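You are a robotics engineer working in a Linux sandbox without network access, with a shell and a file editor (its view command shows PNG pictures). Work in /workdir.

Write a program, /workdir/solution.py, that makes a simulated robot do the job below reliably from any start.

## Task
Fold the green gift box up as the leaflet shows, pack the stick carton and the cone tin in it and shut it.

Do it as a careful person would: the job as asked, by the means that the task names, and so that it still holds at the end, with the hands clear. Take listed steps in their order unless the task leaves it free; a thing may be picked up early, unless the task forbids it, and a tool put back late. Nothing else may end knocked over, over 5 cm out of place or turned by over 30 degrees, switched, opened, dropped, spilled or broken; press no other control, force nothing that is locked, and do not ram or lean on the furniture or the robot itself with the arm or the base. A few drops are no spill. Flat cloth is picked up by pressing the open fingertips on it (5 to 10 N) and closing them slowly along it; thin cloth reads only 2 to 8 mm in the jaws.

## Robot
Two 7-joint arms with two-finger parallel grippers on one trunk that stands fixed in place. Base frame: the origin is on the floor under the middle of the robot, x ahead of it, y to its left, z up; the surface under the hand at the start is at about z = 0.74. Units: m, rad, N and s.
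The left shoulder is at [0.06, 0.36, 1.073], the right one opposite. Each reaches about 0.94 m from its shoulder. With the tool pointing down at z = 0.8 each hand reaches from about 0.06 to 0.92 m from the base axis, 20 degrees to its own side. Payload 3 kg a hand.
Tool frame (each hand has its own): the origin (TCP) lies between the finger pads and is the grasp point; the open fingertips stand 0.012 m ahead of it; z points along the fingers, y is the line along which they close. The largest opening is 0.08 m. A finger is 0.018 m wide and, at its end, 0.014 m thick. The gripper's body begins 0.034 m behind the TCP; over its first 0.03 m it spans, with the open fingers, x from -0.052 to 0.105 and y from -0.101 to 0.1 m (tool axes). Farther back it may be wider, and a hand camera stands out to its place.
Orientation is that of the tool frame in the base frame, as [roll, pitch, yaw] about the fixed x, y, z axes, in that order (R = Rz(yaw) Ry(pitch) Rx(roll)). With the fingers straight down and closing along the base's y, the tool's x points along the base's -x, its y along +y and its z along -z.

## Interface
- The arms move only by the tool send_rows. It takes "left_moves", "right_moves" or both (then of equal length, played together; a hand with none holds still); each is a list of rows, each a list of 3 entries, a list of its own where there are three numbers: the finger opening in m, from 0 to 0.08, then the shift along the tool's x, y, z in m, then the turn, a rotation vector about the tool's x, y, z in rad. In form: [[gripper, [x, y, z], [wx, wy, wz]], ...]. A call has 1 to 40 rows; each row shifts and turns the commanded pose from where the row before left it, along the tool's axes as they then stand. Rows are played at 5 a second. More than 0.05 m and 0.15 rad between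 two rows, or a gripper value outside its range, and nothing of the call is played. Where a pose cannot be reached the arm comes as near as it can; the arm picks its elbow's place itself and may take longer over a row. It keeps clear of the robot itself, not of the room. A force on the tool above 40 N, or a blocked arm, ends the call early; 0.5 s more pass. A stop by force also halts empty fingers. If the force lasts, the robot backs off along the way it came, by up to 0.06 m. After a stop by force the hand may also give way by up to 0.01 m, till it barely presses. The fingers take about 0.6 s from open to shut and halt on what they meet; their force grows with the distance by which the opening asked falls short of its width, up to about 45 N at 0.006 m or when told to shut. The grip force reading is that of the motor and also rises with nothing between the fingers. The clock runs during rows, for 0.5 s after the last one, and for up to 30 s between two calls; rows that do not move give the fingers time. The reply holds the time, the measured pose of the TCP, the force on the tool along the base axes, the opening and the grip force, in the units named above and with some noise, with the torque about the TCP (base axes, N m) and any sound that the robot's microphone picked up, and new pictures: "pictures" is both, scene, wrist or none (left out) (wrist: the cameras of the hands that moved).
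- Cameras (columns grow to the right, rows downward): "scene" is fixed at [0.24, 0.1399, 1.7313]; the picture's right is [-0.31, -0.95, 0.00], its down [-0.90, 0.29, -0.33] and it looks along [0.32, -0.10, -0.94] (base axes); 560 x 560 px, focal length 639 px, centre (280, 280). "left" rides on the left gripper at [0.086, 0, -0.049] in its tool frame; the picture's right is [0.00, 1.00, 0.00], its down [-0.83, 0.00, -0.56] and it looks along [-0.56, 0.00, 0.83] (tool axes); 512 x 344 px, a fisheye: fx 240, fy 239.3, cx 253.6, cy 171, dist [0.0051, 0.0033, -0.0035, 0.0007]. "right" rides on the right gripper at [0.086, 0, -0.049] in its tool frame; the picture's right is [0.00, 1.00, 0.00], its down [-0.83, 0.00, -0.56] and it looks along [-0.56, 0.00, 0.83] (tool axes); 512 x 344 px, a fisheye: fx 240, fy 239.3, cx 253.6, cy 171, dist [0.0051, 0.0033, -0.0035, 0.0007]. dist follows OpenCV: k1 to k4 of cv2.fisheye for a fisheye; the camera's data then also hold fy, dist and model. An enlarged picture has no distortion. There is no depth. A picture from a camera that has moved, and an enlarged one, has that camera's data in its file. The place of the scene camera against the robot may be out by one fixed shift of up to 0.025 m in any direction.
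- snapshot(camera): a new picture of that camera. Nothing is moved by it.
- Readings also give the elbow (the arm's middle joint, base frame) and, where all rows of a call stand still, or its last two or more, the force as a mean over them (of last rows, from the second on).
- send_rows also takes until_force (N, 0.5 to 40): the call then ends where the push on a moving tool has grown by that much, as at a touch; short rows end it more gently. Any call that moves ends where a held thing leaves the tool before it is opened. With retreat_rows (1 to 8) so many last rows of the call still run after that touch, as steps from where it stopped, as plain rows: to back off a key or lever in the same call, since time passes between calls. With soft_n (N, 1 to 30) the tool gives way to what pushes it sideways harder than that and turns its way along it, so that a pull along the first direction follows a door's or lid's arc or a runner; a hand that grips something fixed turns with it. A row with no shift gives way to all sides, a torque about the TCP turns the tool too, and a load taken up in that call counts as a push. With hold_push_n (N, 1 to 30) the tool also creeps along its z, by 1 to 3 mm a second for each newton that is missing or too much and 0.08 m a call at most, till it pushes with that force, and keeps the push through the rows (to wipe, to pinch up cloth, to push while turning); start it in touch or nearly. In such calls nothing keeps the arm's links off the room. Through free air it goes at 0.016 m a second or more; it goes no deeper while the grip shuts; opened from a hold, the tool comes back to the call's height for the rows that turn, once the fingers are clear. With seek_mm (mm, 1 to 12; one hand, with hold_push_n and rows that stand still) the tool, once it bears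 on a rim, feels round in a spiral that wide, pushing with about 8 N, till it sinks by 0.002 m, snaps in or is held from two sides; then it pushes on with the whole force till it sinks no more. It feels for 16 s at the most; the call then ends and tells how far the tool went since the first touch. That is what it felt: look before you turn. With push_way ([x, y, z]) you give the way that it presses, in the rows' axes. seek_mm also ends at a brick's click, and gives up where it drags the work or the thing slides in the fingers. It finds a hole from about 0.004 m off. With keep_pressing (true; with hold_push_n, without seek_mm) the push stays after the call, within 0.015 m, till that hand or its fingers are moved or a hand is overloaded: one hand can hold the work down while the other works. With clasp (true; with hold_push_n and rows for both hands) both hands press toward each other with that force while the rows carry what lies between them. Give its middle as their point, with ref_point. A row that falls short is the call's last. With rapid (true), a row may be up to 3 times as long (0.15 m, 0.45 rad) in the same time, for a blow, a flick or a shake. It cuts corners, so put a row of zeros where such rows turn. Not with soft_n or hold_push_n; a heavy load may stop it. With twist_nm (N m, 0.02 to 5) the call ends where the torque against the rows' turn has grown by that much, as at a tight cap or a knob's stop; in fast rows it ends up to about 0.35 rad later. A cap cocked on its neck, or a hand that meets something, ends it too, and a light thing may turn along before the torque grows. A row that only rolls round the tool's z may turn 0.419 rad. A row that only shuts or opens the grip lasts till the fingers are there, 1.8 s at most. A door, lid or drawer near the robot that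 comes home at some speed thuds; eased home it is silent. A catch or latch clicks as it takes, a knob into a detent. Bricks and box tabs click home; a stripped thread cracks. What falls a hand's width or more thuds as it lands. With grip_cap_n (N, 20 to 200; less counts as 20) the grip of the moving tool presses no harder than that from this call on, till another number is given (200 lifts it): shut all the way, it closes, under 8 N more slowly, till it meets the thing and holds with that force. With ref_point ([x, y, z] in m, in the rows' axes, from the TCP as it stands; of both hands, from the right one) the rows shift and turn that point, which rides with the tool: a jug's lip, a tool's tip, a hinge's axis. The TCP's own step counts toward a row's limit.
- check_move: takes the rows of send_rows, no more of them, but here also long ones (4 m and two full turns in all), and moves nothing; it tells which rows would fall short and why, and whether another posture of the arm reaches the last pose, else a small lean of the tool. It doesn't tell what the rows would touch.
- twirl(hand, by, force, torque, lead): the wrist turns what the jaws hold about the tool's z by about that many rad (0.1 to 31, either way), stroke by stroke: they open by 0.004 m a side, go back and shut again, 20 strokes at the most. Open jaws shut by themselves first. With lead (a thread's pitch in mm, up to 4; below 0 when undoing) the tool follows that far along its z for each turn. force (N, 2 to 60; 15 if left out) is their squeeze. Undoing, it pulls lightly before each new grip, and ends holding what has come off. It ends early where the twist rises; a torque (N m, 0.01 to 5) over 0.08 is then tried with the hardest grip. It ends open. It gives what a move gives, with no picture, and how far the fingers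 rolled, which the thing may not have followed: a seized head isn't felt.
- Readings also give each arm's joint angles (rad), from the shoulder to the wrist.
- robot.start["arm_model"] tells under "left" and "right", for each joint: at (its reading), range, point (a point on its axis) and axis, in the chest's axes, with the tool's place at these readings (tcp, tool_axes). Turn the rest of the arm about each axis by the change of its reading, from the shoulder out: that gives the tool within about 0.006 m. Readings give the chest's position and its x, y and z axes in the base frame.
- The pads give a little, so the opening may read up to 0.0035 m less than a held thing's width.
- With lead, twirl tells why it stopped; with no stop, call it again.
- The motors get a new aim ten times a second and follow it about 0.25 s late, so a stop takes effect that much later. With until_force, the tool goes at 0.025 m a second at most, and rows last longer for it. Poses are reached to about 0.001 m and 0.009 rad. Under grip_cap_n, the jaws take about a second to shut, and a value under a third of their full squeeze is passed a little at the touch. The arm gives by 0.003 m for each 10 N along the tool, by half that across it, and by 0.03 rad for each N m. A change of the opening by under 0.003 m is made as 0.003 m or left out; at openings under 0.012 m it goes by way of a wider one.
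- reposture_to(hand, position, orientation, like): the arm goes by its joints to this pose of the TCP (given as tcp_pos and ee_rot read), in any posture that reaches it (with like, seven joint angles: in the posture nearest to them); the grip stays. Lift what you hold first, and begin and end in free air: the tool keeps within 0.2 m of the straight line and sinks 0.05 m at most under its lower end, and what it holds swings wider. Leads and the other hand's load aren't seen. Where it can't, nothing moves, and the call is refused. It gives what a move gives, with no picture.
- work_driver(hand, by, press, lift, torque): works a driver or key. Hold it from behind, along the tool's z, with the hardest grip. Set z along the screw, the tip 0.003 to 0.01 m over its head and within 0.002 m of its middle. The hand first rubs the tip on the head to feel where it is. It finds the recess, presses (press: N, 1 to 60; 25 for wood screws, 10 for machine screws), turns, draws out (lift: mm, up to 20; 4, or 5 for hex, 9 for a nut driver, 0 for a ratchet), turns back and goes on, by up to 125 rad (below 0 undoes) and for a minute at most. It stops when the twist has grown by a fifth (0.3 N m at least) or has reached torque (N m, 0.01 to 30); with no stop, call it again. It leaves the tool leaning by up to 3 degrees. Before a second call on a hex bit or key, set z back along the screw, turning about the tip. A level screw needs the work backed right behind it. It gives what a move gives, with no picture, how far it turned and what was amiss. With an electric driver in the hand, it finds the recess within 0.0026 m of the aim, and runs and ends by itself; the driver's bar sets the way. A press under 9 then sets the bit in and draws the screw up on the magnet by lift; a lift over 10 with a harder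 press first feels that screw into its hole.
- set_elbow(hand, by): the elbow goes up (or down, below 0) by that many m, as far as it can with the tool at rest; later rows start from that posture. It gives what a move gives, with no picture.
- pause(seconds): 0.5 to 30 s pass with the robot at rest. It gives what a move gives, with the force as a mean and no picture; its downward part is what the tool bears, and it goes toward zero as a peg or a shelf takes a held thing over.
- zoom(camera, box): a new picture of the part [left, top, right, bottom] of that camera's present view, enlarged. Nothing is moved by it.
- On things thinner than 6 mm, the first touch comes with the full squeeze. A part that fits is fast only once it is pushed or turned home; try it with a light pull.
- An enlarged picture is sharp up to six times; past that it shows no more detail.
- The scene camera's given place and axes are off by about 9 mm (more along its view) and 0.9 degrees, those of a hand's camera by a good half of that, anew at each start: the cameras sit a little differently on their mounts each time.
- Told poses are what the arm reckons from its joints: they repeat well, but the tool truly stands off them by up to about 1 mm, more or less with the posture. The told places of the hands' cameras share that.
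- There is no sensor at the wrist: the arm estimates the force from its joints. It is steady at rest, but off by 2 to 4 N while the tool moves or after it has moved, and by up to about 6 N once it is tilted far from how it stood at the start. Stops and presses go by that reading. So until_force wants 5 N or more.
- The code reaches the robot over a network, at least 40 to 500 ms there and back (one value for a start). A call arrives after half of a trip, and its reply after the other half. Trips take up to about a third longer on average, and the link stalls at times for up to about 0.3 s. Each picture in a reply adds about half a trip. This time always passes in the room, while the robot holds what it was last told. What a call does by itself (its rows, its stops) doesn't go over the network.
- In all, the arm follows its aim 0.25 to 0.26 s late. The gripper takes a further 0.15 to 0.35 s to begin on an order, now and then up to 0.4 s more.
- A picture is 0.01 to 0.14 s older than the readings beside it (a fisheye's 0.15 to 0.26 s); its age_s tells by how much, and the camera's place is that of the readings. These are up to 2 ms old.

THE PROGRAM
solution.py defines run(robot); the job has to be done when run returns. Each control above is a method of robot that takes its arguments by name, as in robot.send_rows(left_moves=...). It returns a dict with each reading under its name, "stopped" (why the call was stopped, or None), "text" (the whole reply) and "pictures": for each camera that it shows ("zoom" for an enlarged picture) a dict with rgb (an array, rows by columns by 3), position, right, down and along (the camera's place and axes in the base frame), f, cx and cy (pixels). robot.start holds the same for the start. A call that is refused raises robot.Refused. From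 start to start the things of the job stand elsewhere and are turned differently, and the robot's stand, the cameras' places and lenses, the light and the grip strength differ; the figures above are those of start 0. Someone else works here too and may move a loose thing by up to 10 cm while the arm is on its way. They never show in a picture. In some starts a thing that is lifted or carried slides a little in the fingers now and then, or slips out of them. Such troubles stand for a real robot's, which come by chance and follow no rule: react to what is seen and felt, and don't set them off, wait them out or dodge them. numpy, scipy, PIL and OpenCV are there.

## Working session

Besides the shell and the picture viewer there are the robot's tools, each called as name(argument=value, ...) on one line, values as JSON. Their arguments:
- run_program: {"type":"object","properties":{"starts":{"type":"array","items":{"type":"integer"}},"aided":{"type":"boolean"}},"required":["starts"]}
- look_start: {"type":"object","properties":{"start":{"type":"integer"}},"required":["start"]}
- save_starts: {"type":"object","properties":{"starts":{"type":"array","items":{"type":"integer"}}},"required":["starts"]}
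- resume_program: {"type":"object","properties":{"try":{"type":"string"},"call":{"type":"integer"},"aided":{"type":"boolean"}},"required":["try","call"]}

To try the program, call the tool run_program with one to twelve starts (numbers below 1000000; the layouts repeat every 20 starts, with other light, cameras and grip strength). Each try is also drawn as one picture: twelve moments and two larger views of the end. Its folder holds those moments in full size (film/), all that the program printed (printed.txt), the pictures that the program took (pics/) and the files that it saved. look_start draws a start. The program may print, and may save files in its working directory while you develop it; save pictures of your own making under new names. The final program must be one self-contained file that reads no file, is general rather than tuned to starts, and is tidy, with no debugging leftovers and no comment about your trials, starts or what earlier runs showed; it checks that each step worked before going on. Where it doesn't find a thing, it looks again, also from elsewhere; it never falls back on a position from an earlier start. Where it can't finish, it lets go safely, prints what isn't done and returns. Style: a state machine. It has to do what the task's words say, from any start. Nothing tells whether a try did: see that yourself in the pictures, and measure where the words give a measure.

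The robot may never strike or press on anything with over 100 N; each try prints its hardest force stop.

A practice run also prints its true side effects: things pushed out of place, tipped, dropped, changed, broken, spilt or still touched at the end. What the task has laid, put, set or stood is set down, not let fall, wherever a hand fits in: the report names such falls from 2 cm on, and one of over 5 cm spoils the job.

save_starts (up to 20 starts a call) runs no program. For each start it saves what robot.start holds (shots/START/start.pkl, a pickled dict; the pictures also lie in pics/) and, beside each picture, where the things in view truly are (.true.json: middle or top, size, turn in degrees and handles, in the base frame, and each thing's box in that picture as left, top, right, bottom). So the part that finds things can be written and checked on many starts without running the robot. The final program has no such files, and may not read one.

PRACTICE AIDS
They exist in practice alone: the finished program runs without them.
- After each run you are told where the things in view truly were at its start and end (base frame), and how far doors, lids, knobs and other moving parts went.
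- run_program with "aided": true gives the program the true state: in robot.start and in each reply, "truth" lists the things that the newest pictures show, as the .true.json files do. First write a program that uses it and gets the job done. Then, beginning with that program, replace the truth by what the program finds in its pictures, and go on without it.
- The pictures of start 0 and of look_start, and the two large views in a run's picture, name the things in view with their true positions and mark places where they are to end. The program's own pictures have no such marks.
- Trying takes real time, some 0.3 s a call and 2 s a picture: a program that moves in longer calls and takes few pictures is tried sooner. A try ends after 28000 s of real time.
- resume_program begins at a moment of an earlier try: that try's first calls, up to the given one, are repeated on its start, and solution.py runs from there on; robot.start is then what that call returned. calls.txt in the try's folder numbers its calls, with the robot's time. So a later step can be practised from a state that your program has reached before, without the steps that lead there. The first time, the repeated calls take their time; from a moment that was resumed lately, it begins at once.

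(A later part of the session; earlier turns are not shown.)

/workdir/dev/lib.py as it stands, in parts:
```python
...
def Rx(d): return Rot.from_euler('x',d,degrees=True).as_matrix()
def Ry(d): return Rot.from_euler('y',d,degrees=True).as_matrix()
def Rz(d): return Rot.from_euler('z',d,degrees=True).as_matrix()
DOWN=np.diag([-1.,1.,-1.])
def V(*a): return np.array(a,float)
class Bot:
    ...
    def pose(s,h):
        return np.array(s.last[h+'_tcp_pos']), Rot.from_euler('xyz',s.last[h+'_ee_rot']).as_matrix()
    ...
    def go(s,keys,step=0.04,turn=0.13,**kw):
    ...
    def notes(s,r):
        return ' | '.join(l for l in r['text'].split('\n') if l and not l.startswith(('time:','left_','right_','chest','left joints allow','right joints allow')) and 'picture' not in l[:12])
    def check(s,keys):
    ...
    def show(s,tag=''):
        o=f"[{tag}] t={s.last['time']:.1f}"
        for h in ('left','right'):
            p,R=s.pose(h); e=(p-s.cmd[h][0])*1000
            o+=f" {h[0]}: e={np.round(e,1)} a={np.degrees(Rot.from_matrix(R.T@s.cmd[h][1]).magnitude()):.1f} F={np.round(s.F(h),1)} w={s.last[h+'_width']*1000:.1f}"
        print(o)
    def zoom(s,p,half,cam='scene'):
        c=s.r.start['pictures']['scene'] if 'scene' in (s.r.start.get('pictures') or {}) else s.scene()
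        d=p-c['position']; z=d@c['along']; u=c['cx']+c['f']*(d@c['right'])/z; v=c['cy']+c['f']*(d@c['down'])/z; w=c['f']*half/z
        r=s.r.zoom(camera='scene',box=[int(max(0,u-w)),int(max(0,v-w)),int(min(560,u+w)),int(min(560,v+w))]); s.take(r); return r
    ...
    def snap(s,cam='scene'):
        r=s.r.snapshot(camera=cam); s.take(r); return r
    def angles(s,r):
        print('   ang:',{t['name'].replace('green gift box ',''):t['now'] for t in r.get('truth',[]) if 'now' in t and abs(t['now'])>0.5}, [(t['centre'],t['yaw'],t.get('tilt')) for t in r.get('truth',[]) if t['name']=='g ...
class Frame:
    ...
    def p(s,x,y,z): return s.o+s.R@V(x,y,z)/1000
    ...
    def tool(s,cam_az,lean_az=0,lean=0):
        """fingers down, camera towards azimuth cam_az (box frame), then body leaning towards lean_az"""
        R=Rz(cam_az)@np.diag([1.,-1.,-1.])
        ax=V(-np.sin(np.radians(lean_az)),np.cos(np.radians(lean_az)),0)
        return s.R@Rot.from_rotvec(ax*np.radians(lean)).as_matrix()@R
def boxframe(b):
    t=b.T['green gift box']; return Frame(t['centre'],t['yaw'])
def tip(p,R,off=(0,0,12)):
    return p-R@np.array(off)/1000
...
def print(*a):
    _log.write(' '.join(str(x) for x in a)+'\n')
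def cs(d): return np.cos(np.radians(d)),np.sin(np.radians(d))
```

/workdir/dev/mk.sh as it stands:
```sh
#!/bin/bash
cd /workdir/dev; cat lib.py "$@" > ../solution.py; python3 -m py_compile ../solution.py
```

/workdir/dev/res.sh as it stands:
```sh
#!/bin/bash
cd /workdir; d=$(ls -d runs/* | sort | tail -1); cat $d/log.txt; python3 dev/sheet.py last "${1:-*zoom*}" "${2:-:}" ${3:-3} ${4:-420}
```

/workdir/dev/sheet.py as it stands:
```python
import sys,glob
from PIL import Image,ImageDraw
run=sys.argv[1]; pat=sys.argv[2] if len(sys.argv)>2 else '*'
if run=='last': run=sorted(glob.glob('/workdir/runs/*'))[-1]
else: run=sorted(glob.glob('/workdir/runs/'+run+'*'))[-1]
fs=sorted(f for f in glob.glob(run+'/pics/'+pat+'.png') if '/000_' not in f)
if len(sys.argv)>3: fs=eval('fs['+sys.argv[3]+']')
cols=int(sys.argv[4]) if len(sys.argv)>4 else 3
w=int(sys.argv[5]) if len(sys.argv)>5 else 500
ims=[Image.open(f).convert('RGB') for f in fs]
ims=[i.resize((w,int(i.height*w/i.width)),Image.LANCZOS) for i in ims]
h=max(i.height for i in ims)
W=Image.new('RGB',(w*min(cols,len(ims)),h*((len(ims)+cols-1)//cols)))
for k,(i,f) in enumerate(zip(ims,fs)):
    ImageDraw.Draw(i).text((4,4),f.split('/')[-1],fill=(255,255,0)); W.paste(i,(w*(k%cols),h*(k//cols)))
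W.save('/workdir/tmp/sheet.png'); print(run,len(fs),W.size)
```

View /workdir/tmp/sheet.png

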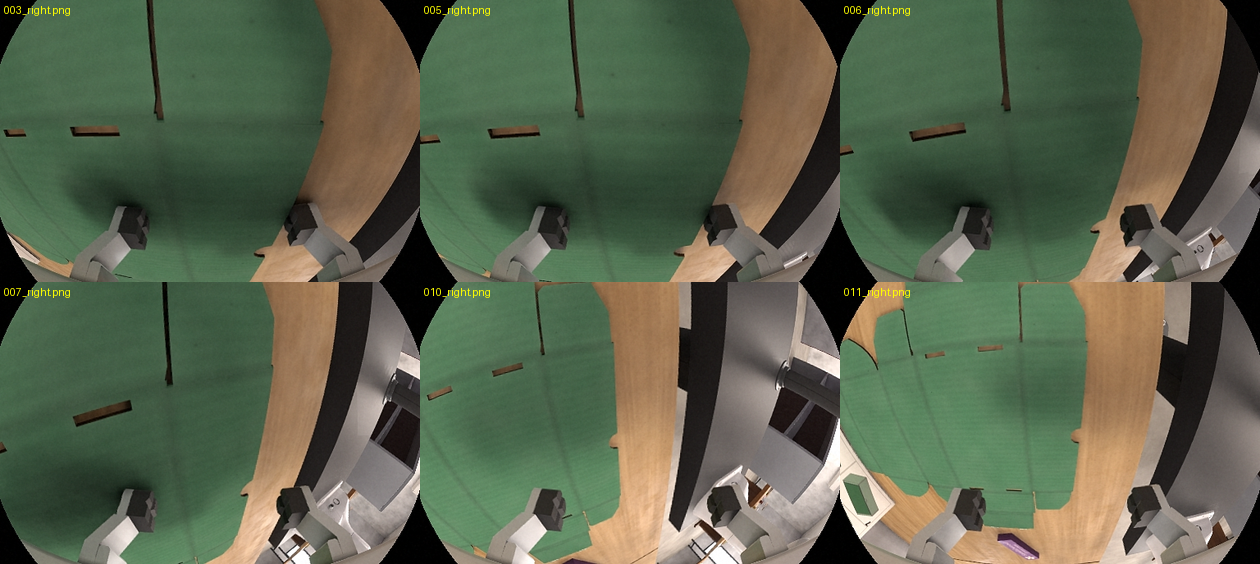

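```bash
cd /workdir/dev; sed -i "s/'left joints allow','right joints allow'/'left joints allow','right joints allow','stops so far'/" lib.py; cat > e4.py <<'EOF'
def run(robot):
    b=Bot(robot); B=boxframe(b)
    X0=50; YB=-25.0
    def P(phi,w,z,yb=YB,sq=0):
        R=B.tool(0,90,phi)
        return (tip(B.p(X0,yb,z),R,(0,-w/2-14,12)),R,(w-sq)/1000)
    b.go([{'left':(V(0.45,0.4,0.95),DOWN,0.0),'right':P(-1.5,80,100)},{'right':P(-1.5,80,8)}]); b.show('above')
    b.go({'right':P(-1.5,80,-4),'n':4}); b.show('press')
    q=P(-1.5,80,-4)
    r=b.go({'right':(q[0],q[1],0.073),'n':5},pictures='wrist'); b.show('squeeze'); print(r['right_finger_force'])
    for phis in ([0,1,2,3,4,5],[7,9,11,13,15],[18,21,24,27,30]):
        keys=[]
        for phi in phis:
            w=np.interp(phi,[0,19,29,36],[76,72,68,65]); wc=73 if phi<4 else 69 if phi<14 else 66 if phi<23 else 63
            keys.append({'right':P(phi,w,-5,YB-2,w-wc)})
        r=b.go(keys+[{'right':(None,),'n':2}],pictures='wrist'); b.show(f'roll {phi}'); print(r['right_finger_force']); b.angles(r)
    r=b.go({'right':P(30,68,6,YB-2,5)[:2],'n':3},pictures='wrist'); b.show('unload'); b.angles(r)
    r=b.go({'right':(None,None,0.08),'n':3}); 
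    r=b.go({'right':P(30,80,80,YB-2)},pictures='wrist'); b.angles(r)
    r=b.go({'right':P(0,80,120,YB-2)},pictures='wrist'); b.angles(r)
EOF
./mk.sh e4.py
```

```text
(no output)
```

run_program(starts=[4], aided=true)

```text
start 4: the program ran to its end; ended at 18 s after 10 calls; force stops 1, the hardest at 40 N; side effects: none; picture: runs/011_start4/film.png
truly, at the start (base frame, m): green gift box middle [0.448, -0.044, 0.741], turned -95.0 degrees; stick carton middle [0.468, 0.299, 0.749], turned -74.0 degrees; green gift box inside top [0.452, -0.044, 0.743], turned -95.0 degrees; cone tin middle [0.533, -0.411, 0.749], turned -62.0 degrees; green gift box left back ear middle [0.545, 0.078, 0.741], turned to 0.0 degrees (shut 90.0, open 0.0); green gift box left lid wing middle [0.631, 0.061, 0.741], turned to 0.0 degrees (shut 90.0, open 0.0); green gift box left wall top middle [0.463, 0.128, 0.741], turned to 0.0 degrees (shut 90.0, open 0.0); green gift box left inner wall middle [0.465, 0.161, 0.741], turned to 0.0 degrees (shut 90.0, open 0.0); green gift box left outer wall middle [0.46, 0.094, 0.741], turned to 0.0 degrees (shut 90.0, open 0.0); green gift box right back ear middle [0.523, -0.181, 0.742], turned to -0.0 degrees (shut 90.0, open 0.0); green gift box back wall middle [0.535, -0.051, 0.741], turned to 0.0 degrees (shut 90.0, open 0.0); green gift box lid middle [0.62, -0.058, 0.742], turned to -0.0 degrees (shut 90.0, open 0.0); green gift box right inner wall middle [0.431, -0.249, 0.741], turned to 0.0 degrees (shut 90.0, open 0.0); green gift box right wall top middle [0.434, -0.216, 0.741], turned to 0.0 degrees (shut 90.0, open 0.0); green gift box right outer wall middle [0.437, -0.183, 0.741], turned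 to -0.0 degrees (shut 90.0, open 0.0); green gift box right lid wing middle [0.611, -0.177, 0.742], turned to 0.0 degrees (shut 90.0, open 0.0)
truly, at the end (base frame, m): green gift box middle [0.452, -0.044, 0.741], turned -95.0 degrees; stick carton middle [0.468, 0.299, 0.749], turned -74.0 degrees; green gift box inside top [0.456, -0.044, 0.743], turned -95.0 degrees; cone tin middle [0.533, -0.411, 0.749], turned -62.0 degrees; green gift box front wall middle [0.365, -0.037, 0.742], turned to 1.3 degrees (shut 90.0, open 0.0); green gift box right front ear middle [0.356, -0.166, 0.742], turned to 0.0 degrees (shut 90.0, open 0.0); green gift box right outer wall middle [0.441, -0.182, 0.742], turned to 0.2 degrees (shut 90.0, open 0.0); green gift box right wall top middle [0.438, -0.216, 0.742], turned to -0.0 degrees (shut 90.0, open 0.0); green gift box right inner wall middle [0.435, -0.249, 0.742], turned to -0.0 degrees (shut 90.0, open 0.0); green gift box back wall middle [0.539, -0.051, 0.741], turned to -0.0 degrees (shut 90.0, open 0.0); green gift box left front ear middle [0.377, 0.093, 0.742], turned to -0.0 degrees (shut 90.0, open 0.0); green gift box right back ear middle [0.527, -0.18, 0.742], turned to 0.0 degrees (shut 90.0, open 0.0); green gift box left outer wall middle [0.463, 0.095, 0.742], turned to 0.1 degrees (shut 90.0, open 0.0); green gift box left wall top middle [0.466, 0.129, 0.742], turned to -0.0 degrees (shut 90.0, open 0.0); green gift box left back ear middle [0.548, 0.079, 0.742], turned to 0.1 degrees (shut 90.0, open 0.0); green gift box lid middle [0.624, -0.058, 0.742], turned to 0.0 degrees (shut 90.0, open 0.0)
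truly, parts that move: green gift box left back ear turns from 90 (shut) to 0 (open) degrees: 0 at the start, 0 to 0.1 on the way, 0.1 at the end; green gift box left lid wing turns from 90 (shut) to 0 (open) degrees: 0 at the start, 0 to 0 on the way, 0 at the end; green gift box left wall top turns from 90 (shut) to 0 (open) degrees: 0 at the start, 0 to 0 on the way, -0 at the end; green gift box left inner wall turns from 90 (shut) to 0 (open) degrees: 0 at the start, 0 to 0 on the way, 0 at the end; green gift box left outer wall turns from 90 (shut) to 0 (open) degrees: 0 at the start, 0 to 0.1 on the way, 0.1 at the end; green gift box right back ear turns from 90 (shut) to 0 (open) degrees: -0 at the start, -0 to -0 on the way, 0 at the end; green gift box back wall turns from 90 (shut) to 0 (open) degrees: 0 at the start, 0 to 0 on the way, -0 at the end; green gift box lid turns from 90 (shut) to 0 (open) degrees: -0 at the start, -0 to -0 on the way, 0 at the end
```

```bash
/workdir/dev/res.sh '*' : 4 360
```

```text
[above] t=3.6 l: e=[-0.6  0.1  0.3] a=0.1 F=[ 0.1 -0.7  1. ] w=0.0 r: e=[-0.5 -0.  -0.3] a=0.3 F=[ 0.6  0.4 -0.9] w=80.1
[press] t=4.9 l: e=[-0.8  0.   0.2] a=0.1 F=[ 0.4 -0.6  0.7] w=0.0 r: e=[0.7 0.1 6.7] a=0.2 F=[-3.8 -4.8 20.1] w=79.7
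[squeeze] t=6.8 l: e=[-0.7  0.   0.2] a=0.1 F=[ 0.2 -0.6  0.9] w=0.0 r: e=[0.7 0.2 6.7] a=0.3 F=[-2.1 -5.1 20.9] w=72.9
0.4
NOTE stopped in row 4 (right hand): the force on the tool passed its limit at 40 N (the readings are from after the stop); the commanded pose is now the measured one
[roll 5] t=8.1 l: e=[-0.3 -0.1  0.1] a=0.2 F=[ 0.1 -1.   1.2] w=0.0 r: e=[0. 0. 0.] a=0.0 F=[-0.1 -0.6 -1.1] w=72.9
0.6
   ang: {'front wall': 1.1} [([0.452, -0.044, 0.742], -95.0, 0)]
[roll 15] t=10.2 l: e=[-0.6  0.   0.1] a=0.2 F=[ 0.1 -0.9  0.9] w=0.0 r: e=[2.  0.9 4.7] a=1.0 F=[-1.4  0.1  9.1] w=64.8
0.0
   ang: {'front wall': 1.3} [([0.451, -0.043, 0.741], -95.0, 0)]
[roll 30] t=12.2 l: e=[-0.7  0.   0.2] a=0.1 F=[ 0.4 -0.7  0.4] w=0.0 r: e=[0.5 1.1 4.6] a=0.7 F=[-4.7 -1.1 15.9] w=63.9
0.0
   ang: {'front wall': 1.3} [([0.451, -0.043, 0.741], -95.0, 0)]
[unload] t=13.9 l: e=[-0.5  0.   0. ] a=0.2 F=[ 0.3 -0.7  0.6] w=0.0 r: e=[ 0.4 -0.3 -0.7] a=0.5 F=[-0.3 -0.3 -1.2] w=61.9
   ang: {'front wall': 1.3} [([0.452, -0.044, 0.742], -95.0, 0)]
   ang: {'front wall': 1.3} [([0.452, -0.044, 0.741], -95.0, 0)]
   ang: {'front wall': 1.3} [([0.452, -0.044, 0.741], -95.0, 0)]
/workdir/runs/011_start4 7 (1440, 482)
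```

View /workdir/tmp/sheet.png

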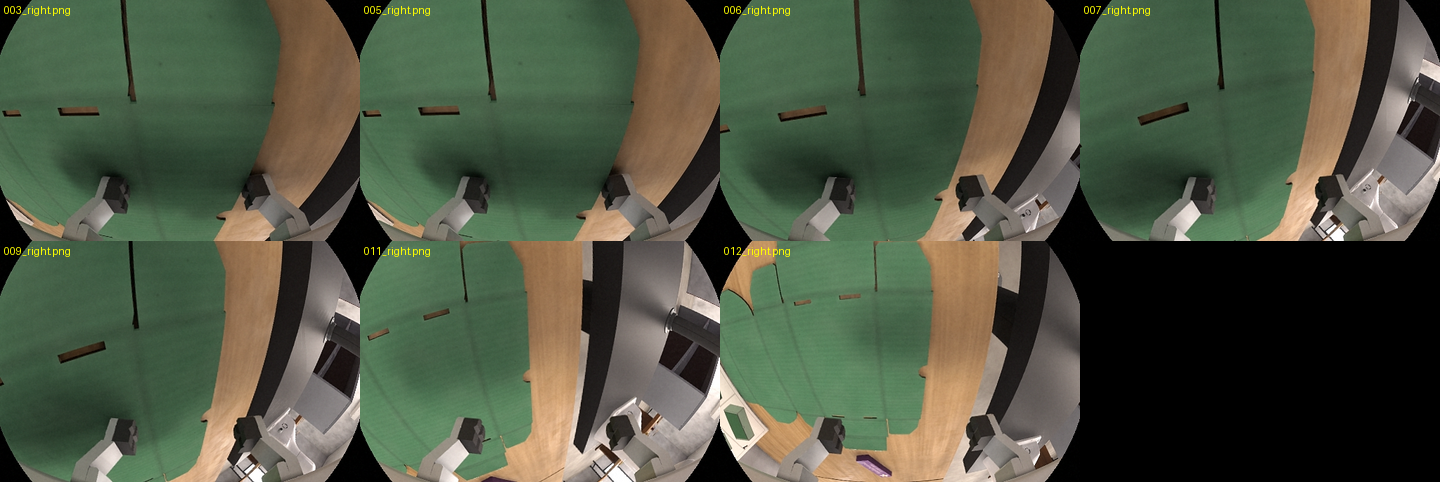

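```bash
cd /workdir/dev; cat > e5.py <<'EOF'
def run(robot):
    b=Bot(robot); B=Frame([0.4503,-0.047],-95)
    b.g['left']=0.0
    b.go({'left':(b.cmd['left'][0]+V(0,0,0.06),),'right':(b.cmd['right'][0]+V(0,0,0.06),)})
    RL=B.tool(180,180,20)
    pl=lambda z: tip(B.p(-135,0,z),RL,(9,0,12))
    b.go([{'left':(pl(60),RL,0.08)},{'left':(pl(6),)}]); b.show('above')
    r=b.go({'left':(None,),'n':10},hold_push_n=20,keep_pressing=True); b.show('pin')
    RR=B.tool(-20,-20,0); RR=B.tool(-45)
    # pad corner of the outer finger
    X1=20
    RR=B.tool(0,-90,3)
    pr=lambda y,z,R=RR: tip(B.p(X1,y,z),R,(0,40,12))
    b.go([{'right':(pr(-125,60),RR,0.08)},{'right':(pr(-122,6),)}]); b.show('low')
    b.go({'right':(pr(-114,6),),'n':6}); b.show('touch')
    r0=58.5
    r=b.go([{'right':(pr(-56.5-r0*cs(a)[0],1.5-8+r0*cs(a)[1]),)} for a in np.linspace(12,50,12)]+[{'right':(None,),'n':2}],pictures='wrist'); b.show(f'arc'); b.angles(r)
    r0=50
    def Q(a): return pr(-56.5-r0*cs(a)[0]-1.5*cs(a)[1]-(8 if a<60 else 0),1.5-1.5*cs(a)[0]+r0*cs(a)[1]-(8 if a<60 else 0))
    for A in (60,90,110,130,150):
        r=b.go([{'right':(Q(a),)} for a in np.linspace(max(A-30,50),A,8)]+[{'right':(None,),'n':3}],pictures='wrist'); b.show(f'arc{A}')
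        b.angles(r)
        a=max(A-70,25)
        r=b.go([{'right':(Q(a),)} for a in np.linspace(A,a,6)]+[{'right':(None,),'n':3}],pictures='wrist'); b.show(f'back')
        b.angles(r)
    robot.pause(seconds=20)
    b.angles(b.snap('right'))
EOF
./mk.sh e5.py
```

```text
(no output)
```

resume_program(try="008_start4", call=12, aided=true)

```text
start 4: the program ran to its end; ended at 83 s after 18 calls; force stops 1, the hardest at 40 N; side effects: gift mailer left side is still touched; picture: runs/012_start4/film.png
truly, at the start (base frame, m): green gift box middle [0.448, -0.044, 0.741], turned -95.0 degrees; stick carton middle [0.468, 0.299, 0.749], turned -74.0 degrees; green gift box inside top [0.452, -0.044, 0.743], turned -95.0 degrees; cone tin middle [0.533, -0.411, 0.749], turned -62.0 degrees; green gift box left back ear middle [0.545, 0.078, 0.741], turned to 0.0 degrees (shut 90.0, open 0.0); green gift box left lid wing middle [0.631, 0.061, 0.741], turned to 0.0 degrees (shut 90.0, open 0.0); green gift box left wall top middle [0.463, 0.128, 0.741], turned to 0.0 degrees (shut 90.0, open 0.0); green gift box left inner wall middle [0.465, 0.161, 0.741], turned to 0.0 degrees (shut 90.0, open 0.0); green gift box left outer wall middle [0.46, 0.094, 0.741], turned to 0.0 degrees (shut 90.0, open 0.0); green gift box right back ear middle [0.523, -0.181, 0.742], turned to -0.0 degrees (shut 90.0, open 0.0); green gift box back wall middle [0.535, -0.051, 0.741], turned to 0.0 degrees (shut 90.0, open 0.0); green gift box lid middle [0.62, -0.058, 0.742], turned to -0.0 degrees (shut 90.0, open 0.0); green gift box right inner wall middle [0.431, -0.249, 0.741], turned to 0.0 degrees (shut 90.0, open 0.0); green gift box right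 wall top middle [0.434, -0.216, 0.741], turned to 0.0 degrees (shut 90.0, open 0.0); green gift box right outer wall middle [0.437, -0.183, 0.741], turned to -0.0 degrees (shut 90.0, open 0.0); green gift box right lid wing middle [0.611, -0.177, 0.742], turned to 0.0 degrees (shut 90.0, open 0.0)
truly, at the end (base frame, m): green gift box middle [0.469, -0.053, 0.741], turned -87.0 degrees; stick carton middle [0.468, 0.299, 0.749], turned -74.0 degrees; green gift box inside top [0.473, -0.053, 0.743], turned -87.0 degrees; cone tin middle [0.533, -0.411, 0.749], turned -62.0 degrees; green gift box left outer wall middle [0.463, 0.086, 0.741], turned to -0.0 degrees (shut 90.0, open 0.0); green gift box front wall middle [0.406, -0.056, 0.771], turned to 75.9 degrees (shut 90.0, open 0.0); green gift box left wall top middle [0.462, 0.12, 0.741], turned to 0.5 degrees (shut 90.0, open 0.0); green gift box left front ear middle [0.391, 0.071, 0.767], turned to -23.1 degrees (shut 90.0, open 0.0); green gift box left inner wall middle [0.46, 0.153, 0.742], turned to -0.0 degrees (shut 90.0, open 0.0); green gift box left back ear middle [0.549, 0.08, 0.742], turned to 1.3 degrees (shut 90.0, open 0.0); green gift box right front ear middle [0.412, -0.186, 0.77], turned to -0.0 degrees (shut 90.0, open 0.0); green gift box back wall middle [0.556, -0.049, 0.742], turned to 0.0 degrees (shut 90.0, open 0.0); green gift box right outer wall middle [0.476, -0.192, 0.742], turned to -0.0 degrees (shut 90.0, open 0.0); green gift box left lid wing middle [0.637, 0.074, 0.742], turned to 1.3 degrees (shut 90.0, open 0.0); green gift box right wall top middle [0.477, -0.226, 0.742], turned to 0.0 degrees (shut 90.0, open 0.0); green gift box right back ear middle [0.561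, -0.179, 0.742], turned to 0.0 degrees (shut 90.0, open 0.0)
truly, parts that move: green gift box left back ear turns from 90 (shut) to 0 (open) degrees: 0 at the start, 0 to 1.4 on the way, 1.3 at the end; green gift box left lid wing turns from 90 (shut) to 0 (open) degrees: 0 at the start, 0 to 1.3 on the way, 1.3 at the end; green gift box left wall top turns from 90 (shut) to 0 (open) degrees: 0 at the start, 0 to 0.5 on the way, 0.5 at the end; green gift box left inner wall turns from 90 (shut) to 0 (open) degrees: 0 at the start, 0 to 0 on the way, -0 at the end; green gift box left outer wall turns from 90 (shut) to 0 (open) degrees: 0 at the start, 0 to 1.2 on the way, -0 at the end; green gift box right back ear turns from 90 (shut) to 0 (open) degrees: -0 at the start, -0 to -0 on the way, 0 at the end; green gift box back wall turns from 90 (shut) to 0 (open) degrees: 0 at the start, 0 to 3.3 on the way, 0 at the end; green gift box lid turns from 90 (shut) to 0 (open) degrees: -0 at the start, -0 to 0.1 on the way, 0.1 at the end
```

```bash
/workdir/dev/res.sh '*' : 4 360
```

```text
NOTE stopped in row 7 (left hand): the force on the tool passed its limit at 40 N (the readings are from after the stop); the commanded pose is now the measured one
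[above] t=24.1 l: e=[0. 0. 0.] a=0.0 F=[-1.5  1.2  4.4] w=79.7 r: e=[ 0.6 -0.4 -0.5] a=0.1 F=[ 2.2 -0.2 -1.6] w=0.0
[pin] t=26.7 l: e=[ 1.  -1.4 -0.9] a=0.7 F=[-6.1  6.5 21.2] w=79.2 r: e=[ 0.2 -0.2 -0.3] a=0.1 F=[ 2.1 -0.5 -1.4] w=0.0
[low] t=30.2 l: e=[ 1.  -1.5 -0.9] a=0.7 F=[-5.   3.7 21.6] w=79.4 r: e=[-0.1 -0.3 -1. ] a=0.2 F=[ 0.3  1.4 -0.3] w=80.1
[touch] t=32.0 l: e=[ 1.3 -1.8 -0.8] a=0.7 F=[-3.9  3.1 20.1] w=79.4 r: e=[-2.1  0.  -1.1] a=0.4 F=[-4.6 -0.3  0.6] w=80.1
[arc] t=35.4 l: e=[ 2.7 -2.4 -0.9] a=1.2 F=[-0.6  2.7 21. ] w=79.6 r: e=[-3.5 -0.8 -1.1] a=0.6 F=[-8.1 -2.5 -2.9] w=80.1
   ang: {'left outer wall': 1.2, 'front wall': 42.7, 'left back ear': 1.3, 'left lid wing': 1.2} [([0.454, -0.049, 0.744], -94.0, 1)]
[arc60] t=38.1 l: e=[ 3.  -2.4 -0.9] a=1.3 F=[ 0.2  2.3 20.9] w=79.6 r: e=[-2.6 -0.5 -0.5] a=0.7 F=[-8.  -2.1  1.9] w=80.1
   ang: {'front wall': 56.9, 'left front ear': -1.6, 'left back ear': 1.3, 'left lid wing': 1.2} [([0.455, -0.049, 0.741], -94.0, 0)]
[back] t=40.5 l: e=[ 3.  -2.4 -0.9] a=1.2 F=[-0.2  2.5 21.4] w=79.6 r: e=[ 0.3  0.5 -0.7] a=0.1 F=[ 2.   0.8 -1.4] w=80.1
   ang: {'front wall': 26.9, 'left front ear': -1.5, 'left back ear': 1.3, 'left lid wing': 1.2} [([0.455, -0.049, 0.741], -94.0, 0)]
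[arc90] t=43.5 l: e=[ 3.4 -2.2 -0.9] a=0.8 F=[ 1.3  2.7 21. ] w=79.9 r: e=[-2.9 -0.6 -1.3] a=0.6 F=[-5.2 -1.4  0.1] w=80.1
   ang: {'front wall': 78.7, 'left front ear': -24.9, 'left back ear': 1.3, 'left lid wing': 1.2} [([0.458, -0.05, 0.742], -93.0, 0)]
[back] t=46.1 l: e=[ 3.4 -2.2 -1. ] a=0.9 F=[ 1.   3.3 21. ] w=80.1 r: e=[-0.3  0.2 -0.4] a=0.2 F=[ 0.5  0.5 -0.9] w=80.1
   ang: {'front wall': 40.3, 'left front ear': -4.1, 'left back ear': 1.3, 'left lid wing': 1.2} [([0.458, -0.05, 0.741], -93.0, 0)]
[arc110] t=49.1 l: e=[ 3.9 -2.1 -0.8] a=0.8 F=[ 2.   2.9 20.5] w=80.1 r: e=[-2.5 -0.3 -0.2] a=0.8 F=[-7.5 -4.2  1.9] w=80.1
   ang: {'front wall': 92.7, 'left front ear': -38.0, 'left back ear': 1.4, 'left lid wing': 1.3} [([0.462, -0.05, 0.741], -91.0, 0)]
[back] t=51.5 l: e=[ 3.7 -2.1 -1. ] a=0.9 F=[ 1.3  3.4 20.4] w=80.1 r: e=[-0.6  0.5 -0.1] a=0.2 F=[ 2.1  1.2 -1. ] w=80.1
   ang: {'front wall': 70.6, 'left front ear': -16.4, 'left back ear': 1.4, 'left lid wing': 1.3} [([0.462, -0.051, 0.741], -91.0, 0)]
[arc130] t=54.5 l: e=[ 4.3 -2.1 -0.1] a=0.5 F=[ 4.6  1.7 21.3] w=79.9 r: e=[-2.7  1.6  3.3] a=1.4 F=[-11.5  -0.4  11.9] w=80.1
   ang: {'front wall': 108.7, 'left front ear': -48.5, 'left back ear': 1.4, 'left lid wing': 1.3} [([0.464, -0.051, 0.741], -90.0, 0)]
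[back] t=56.9 l: e=[ 3.6 -2.1 -0.7] a=0.7 F=[ 2.2  4.4 19.6] w=80.1 r: e=[-0.3  0.  -0.4] a=0.2 F=[ 2.4  0.2 -1.2] w=80.1
   ang: {'front wall': 75.1, 'left front ear': -22.0, 'left back ear': 1.4, 'left lid wing': 1.3} [([0.464, -0.052, 0.741], -90.0, 0)]
[arc150] t=59.9 l: e=[ 3.9 -1.5  1.3] a=1.4 F=[ 6.4  3.5 20.8] w=79.6 r: e=[-2.2  2.3  6.7] a=1.7 F=[-8.5 -2.3 22.1] w=80.1
   ang: {'front wall': 122.8, 'left front ear': -46.7, 'left back ear': 1.4} [([0.468, -0.052, 0.741], -88.0, 0)]
[back] t=62.2 l: e=[ 2.8 -1.7 -0.8] a=0.6 F=[ 0.3  3.4 20.5] w=79.9 r: e=[ 0.1 -0.1 -1. ] a=0.2 F=[ 1.3  0.2 -1.3] w=80.1
   ang: {'front wall': 76.0, 'left front ear': -23.5, 'left back ear': 1.4, 'left lid wing': 1.3} [([0.469, -0.053, 0.741], -87.0, 0)]
   ang: {'front wall': 75.9, 'left front ear': -23.1, 'left back ear': 1.3, 'left lid wing': 1.3} [([0.469, -0.053, 0.741], -87.0, 0)]
/workdir/runs/012_start4 12 (1440, 723)
```

View /workdir/tmp/sheet.png

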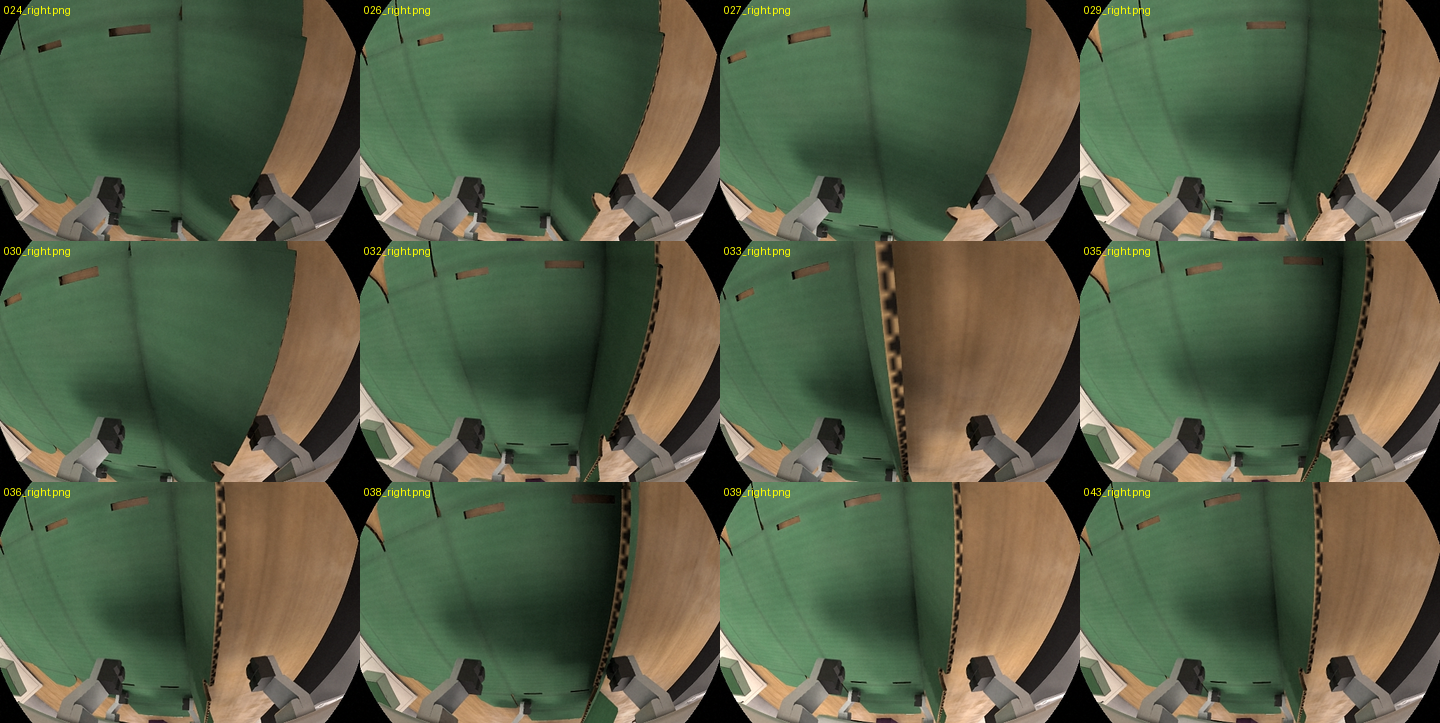

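```bash
cd /workdir/dev; cat > e6.py <<'EOF'
import pickle
def run(robot):
    b=Bot(robot); B=boxframe(b)
    out=[]
    for x,y in [(-150,-40),(150,-40),(-90,190),(90,190),(0,-40)]:
        r=b.zoom(B.p(x,y,3),0.135); out.append(r['pictures']['zoom'])
    # left camera looks horizontally at the right hand
    c=V(0.45,-0.25,0.95)
    RL=Rz(90)@Ry(0)@np.diag([1.,-1.,-1.])   # camera on +y side
    RL=Rx(-56)@RL
    b.go({'left':(V(0.45,0.12,0.97),RL,0.08),'right':(c,DOWN,0.03)}); b.show('a')
    pics=[]
    for yaw in (0,-90,90):
        r=b.go({'right':(c,Rz(yaw)@DOWN,0.03)}); b.show('b')
        p=b.snap('left')['pictures']['left']
        z=robot.zoom(camera='left',box=[170,90,340,260])['pictures']['zoom']
        pics.append((p,z,b.pose('right'),b.last['right_joint angles']))
    pickle.dump((out,pics,b.T,robot.start['arm_model']),open('d.pkl','wb'))
EOF
./mk.sh e6.py
```

```text
(no output)
```

run_program(starts=[2], aided=true)

```text
start 2: the program ran to its end; ended at 17 s after 15 calls; force stops 0; side effects: none; picture: runs/013_start2/film.png
truly, at the start (base frame, m): green gift box middle [0.5, 0.033, 0.741], turned 140.0 degrees; stick carton middle [0.448, 0.418, 0.749], turned -41.0 degrees; green gift box inside top [0.497, 0.03, 0.743], turned 140.0 degrees; cone tin middle [0.503, -0.359, 0.749], turned 111.0 degrees; green gift box left lid wing middle [0.48, -0.176, 0.741], turned to 0.0 degrees (shut 90.0, open 0.0); green gift box left back ear middle [0.544, -0.116, 0.741], turned to 0.0 degrees (shut 90.0, open 0.0); green gift box left inner wall middle [0.658, -0.099, 0.741], turned to 0.0 degrees (shut 90.0, open 0.0); green gift box left wall top middle [0.632, -0.078, 0.741], turned to 0.0 degrees (shut 90.0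, open 0.0); green gift box left outer wall middle [0.606, -0.056, 0.741], turned to -0.0 degrees (shut 90.0, open 0.0); green gift box right front ear middle [0.455, 0.183, 0.741], turned to -0.0 degrees (shut 90.0, open 0.0); green gift box front wall middle [0.556, 0.1, 0.741], turned to 0.0 degrees (shut 90.0, open 0.0); leaflet middle [0.832, 0.093, 0.873], turned -90.0 degrees; green gift box lid middle [0.389, -0.099, 0.741], turned to -0.0 degrees (shut 90.0, open 0.0); green gift box back wall middle [0.444, -0.033, 0.741], turned to -0.0 degrees (shut 90.0, open 0.0); green gift box tuck flap middle [0.337, -0.161, 0.741], turned to -0.0 degrees (shut 90.0, open 0.0); green gift box left front ear middle [0.655, 0.016, 0.741], turned to -0.0 degrees (shut 90.0, open 0.0)
truly, at the end (base frame, m): green gift box middle [0.5, 0.033, 0.741], turned 140.0 degrees; stick carton middle [0.448, 0.418, 0.749], turned -41.0 degrees; green gift box inside top [0.497, 0.03, 0.743], turned 140.0 degrees; cone tin middle [0.503, -0.359, 0.749], turned 111.0 degrees; green gift box left lid wing middle [0.48, -0.176, 0.741], turned to 0.0 degrees (shut 90.0, open 0.0); green gift box right outer wall middle [0.393, 0.123, 0.741], turned to -0.0 degrees (shut 90.0, open 0.0); green gift box right front ear middle [0.455, 0.183, 0.741], turned to -0.0 degrees (shut 90.0, open 0.0); green gift box right wall top middle [0.367, 0.145, 0.741], turned to 0.0 degrees (shut 90.0, open 0.0); green gift box front wall middle [0.556, 0.1, 0.741], turned to 0.0 degrees (shut 90.0, open 0.0); green gift box tuck flap middle [0.337, -0.161, 0.741], turned to -0.0 degrees (shut 90.0, open 0.0); green gift box right inner wall middle [0.342, 0.166, 0.741], turned to 0.0 degrees (shut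 90.0, open 0.0); green gift box right back ear middle [0.345, 0.051, 0.741], turned to 0.0 degrees (shut 90.0, open 0.0); green gift box lid middle [0.389, -0.099, 0.741], turned to -0.0 degrees (shut 90.0, open 0.0); green gift box left back ear middle [0.544, -0.116, 0.741], turned to 0.0 degrees (shut 90.0, open 0.0); green gift box back wall middle [0.444, -0.033, 0.741], turned to -0.0 degrees (shut 90.0, open 0.0); green gift box right lid wing middle [0.297, -0.022, 0.741], turned to 0.0 degrees (shut 90.0, open 0.0)
truly, parts that move: green gift box left lid wing turns from 90 (shut) to 0 (open) degrees: 0 at the start, 0 to 0 on the way, 0 at the end; green gift box left back ear turns from 90 (shut) to 0 (open) degrees: 0 at the start, 0 to 0 on the way, 0 at the end; green gift box left inner wall turns from 90 (shut) to 0 (open) degrees: 0 at the start, 0 to 0 on the way, 0 at the end; green gift box left wall top turns from 90 (shut) to 0 (open) degrees: 0 at the start, 0 to 0 on the way, 0 at the end; green gift box left outer wall turns from 90 (shut) to 0 (open) degrees: -0 at the start, -0 to -0 on the way, -0 at the end; green gift box right front ear turns from 90 (shut) to 0 (open) degrees: -0 at the start, -0 to -0 on the way, -0 at the end; green gift box front wall turns from 90 (shut) to 0 (open) degrees: 0 at the start, 0 to 0 on the way, 0 at the end; green gift box lid turns from 90 (shut) to 0 (open) degrees: -0 at the start, -0 to -0 on the way, -0 at the end
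```

```bash
/workdir/dev/res.sh '*' 5: 3 420
```

```text
[a] t=5.2 l: e=[-0.5 -0.1  0.4] a=0.3 F=[-1.1  1.1 -3.7] w=80.0 r: e=[-0.4  0.4  0.3] a=0.1 F=[ 1.3  0.2 -0.2] w=29.8
[b] t=6.2 l: e=[-0.3  0.3  0.3] a=0.3 F=[-0.1  0.  -3.6] w=80.0 r: e=[-0.4  0.2  0.4] a=0.1 F=[0.9 0.1 0. ] w=29.8
[b] t=10.2 l: e=[-0.3  0.2  0.3] a=0.3 F=[ 0.   0.1 -3.4] w=80.0 r: e=[-0.6  0.3  0.2] a=0.3 F=[ 0.3  1.2 -0.1] w=29.8
[b] t=16.6 l: e=[-0.4  0.3  0.3] a=0.3 F=[-0.1  0.1 -3.5] w=80.0 r: e=[-0.6  0.8  0.4] a=0.2 F=[-0.1  0.8 -0.6] w=29.8
/workdir/runs/013_start2 6 (1260, 840)
```

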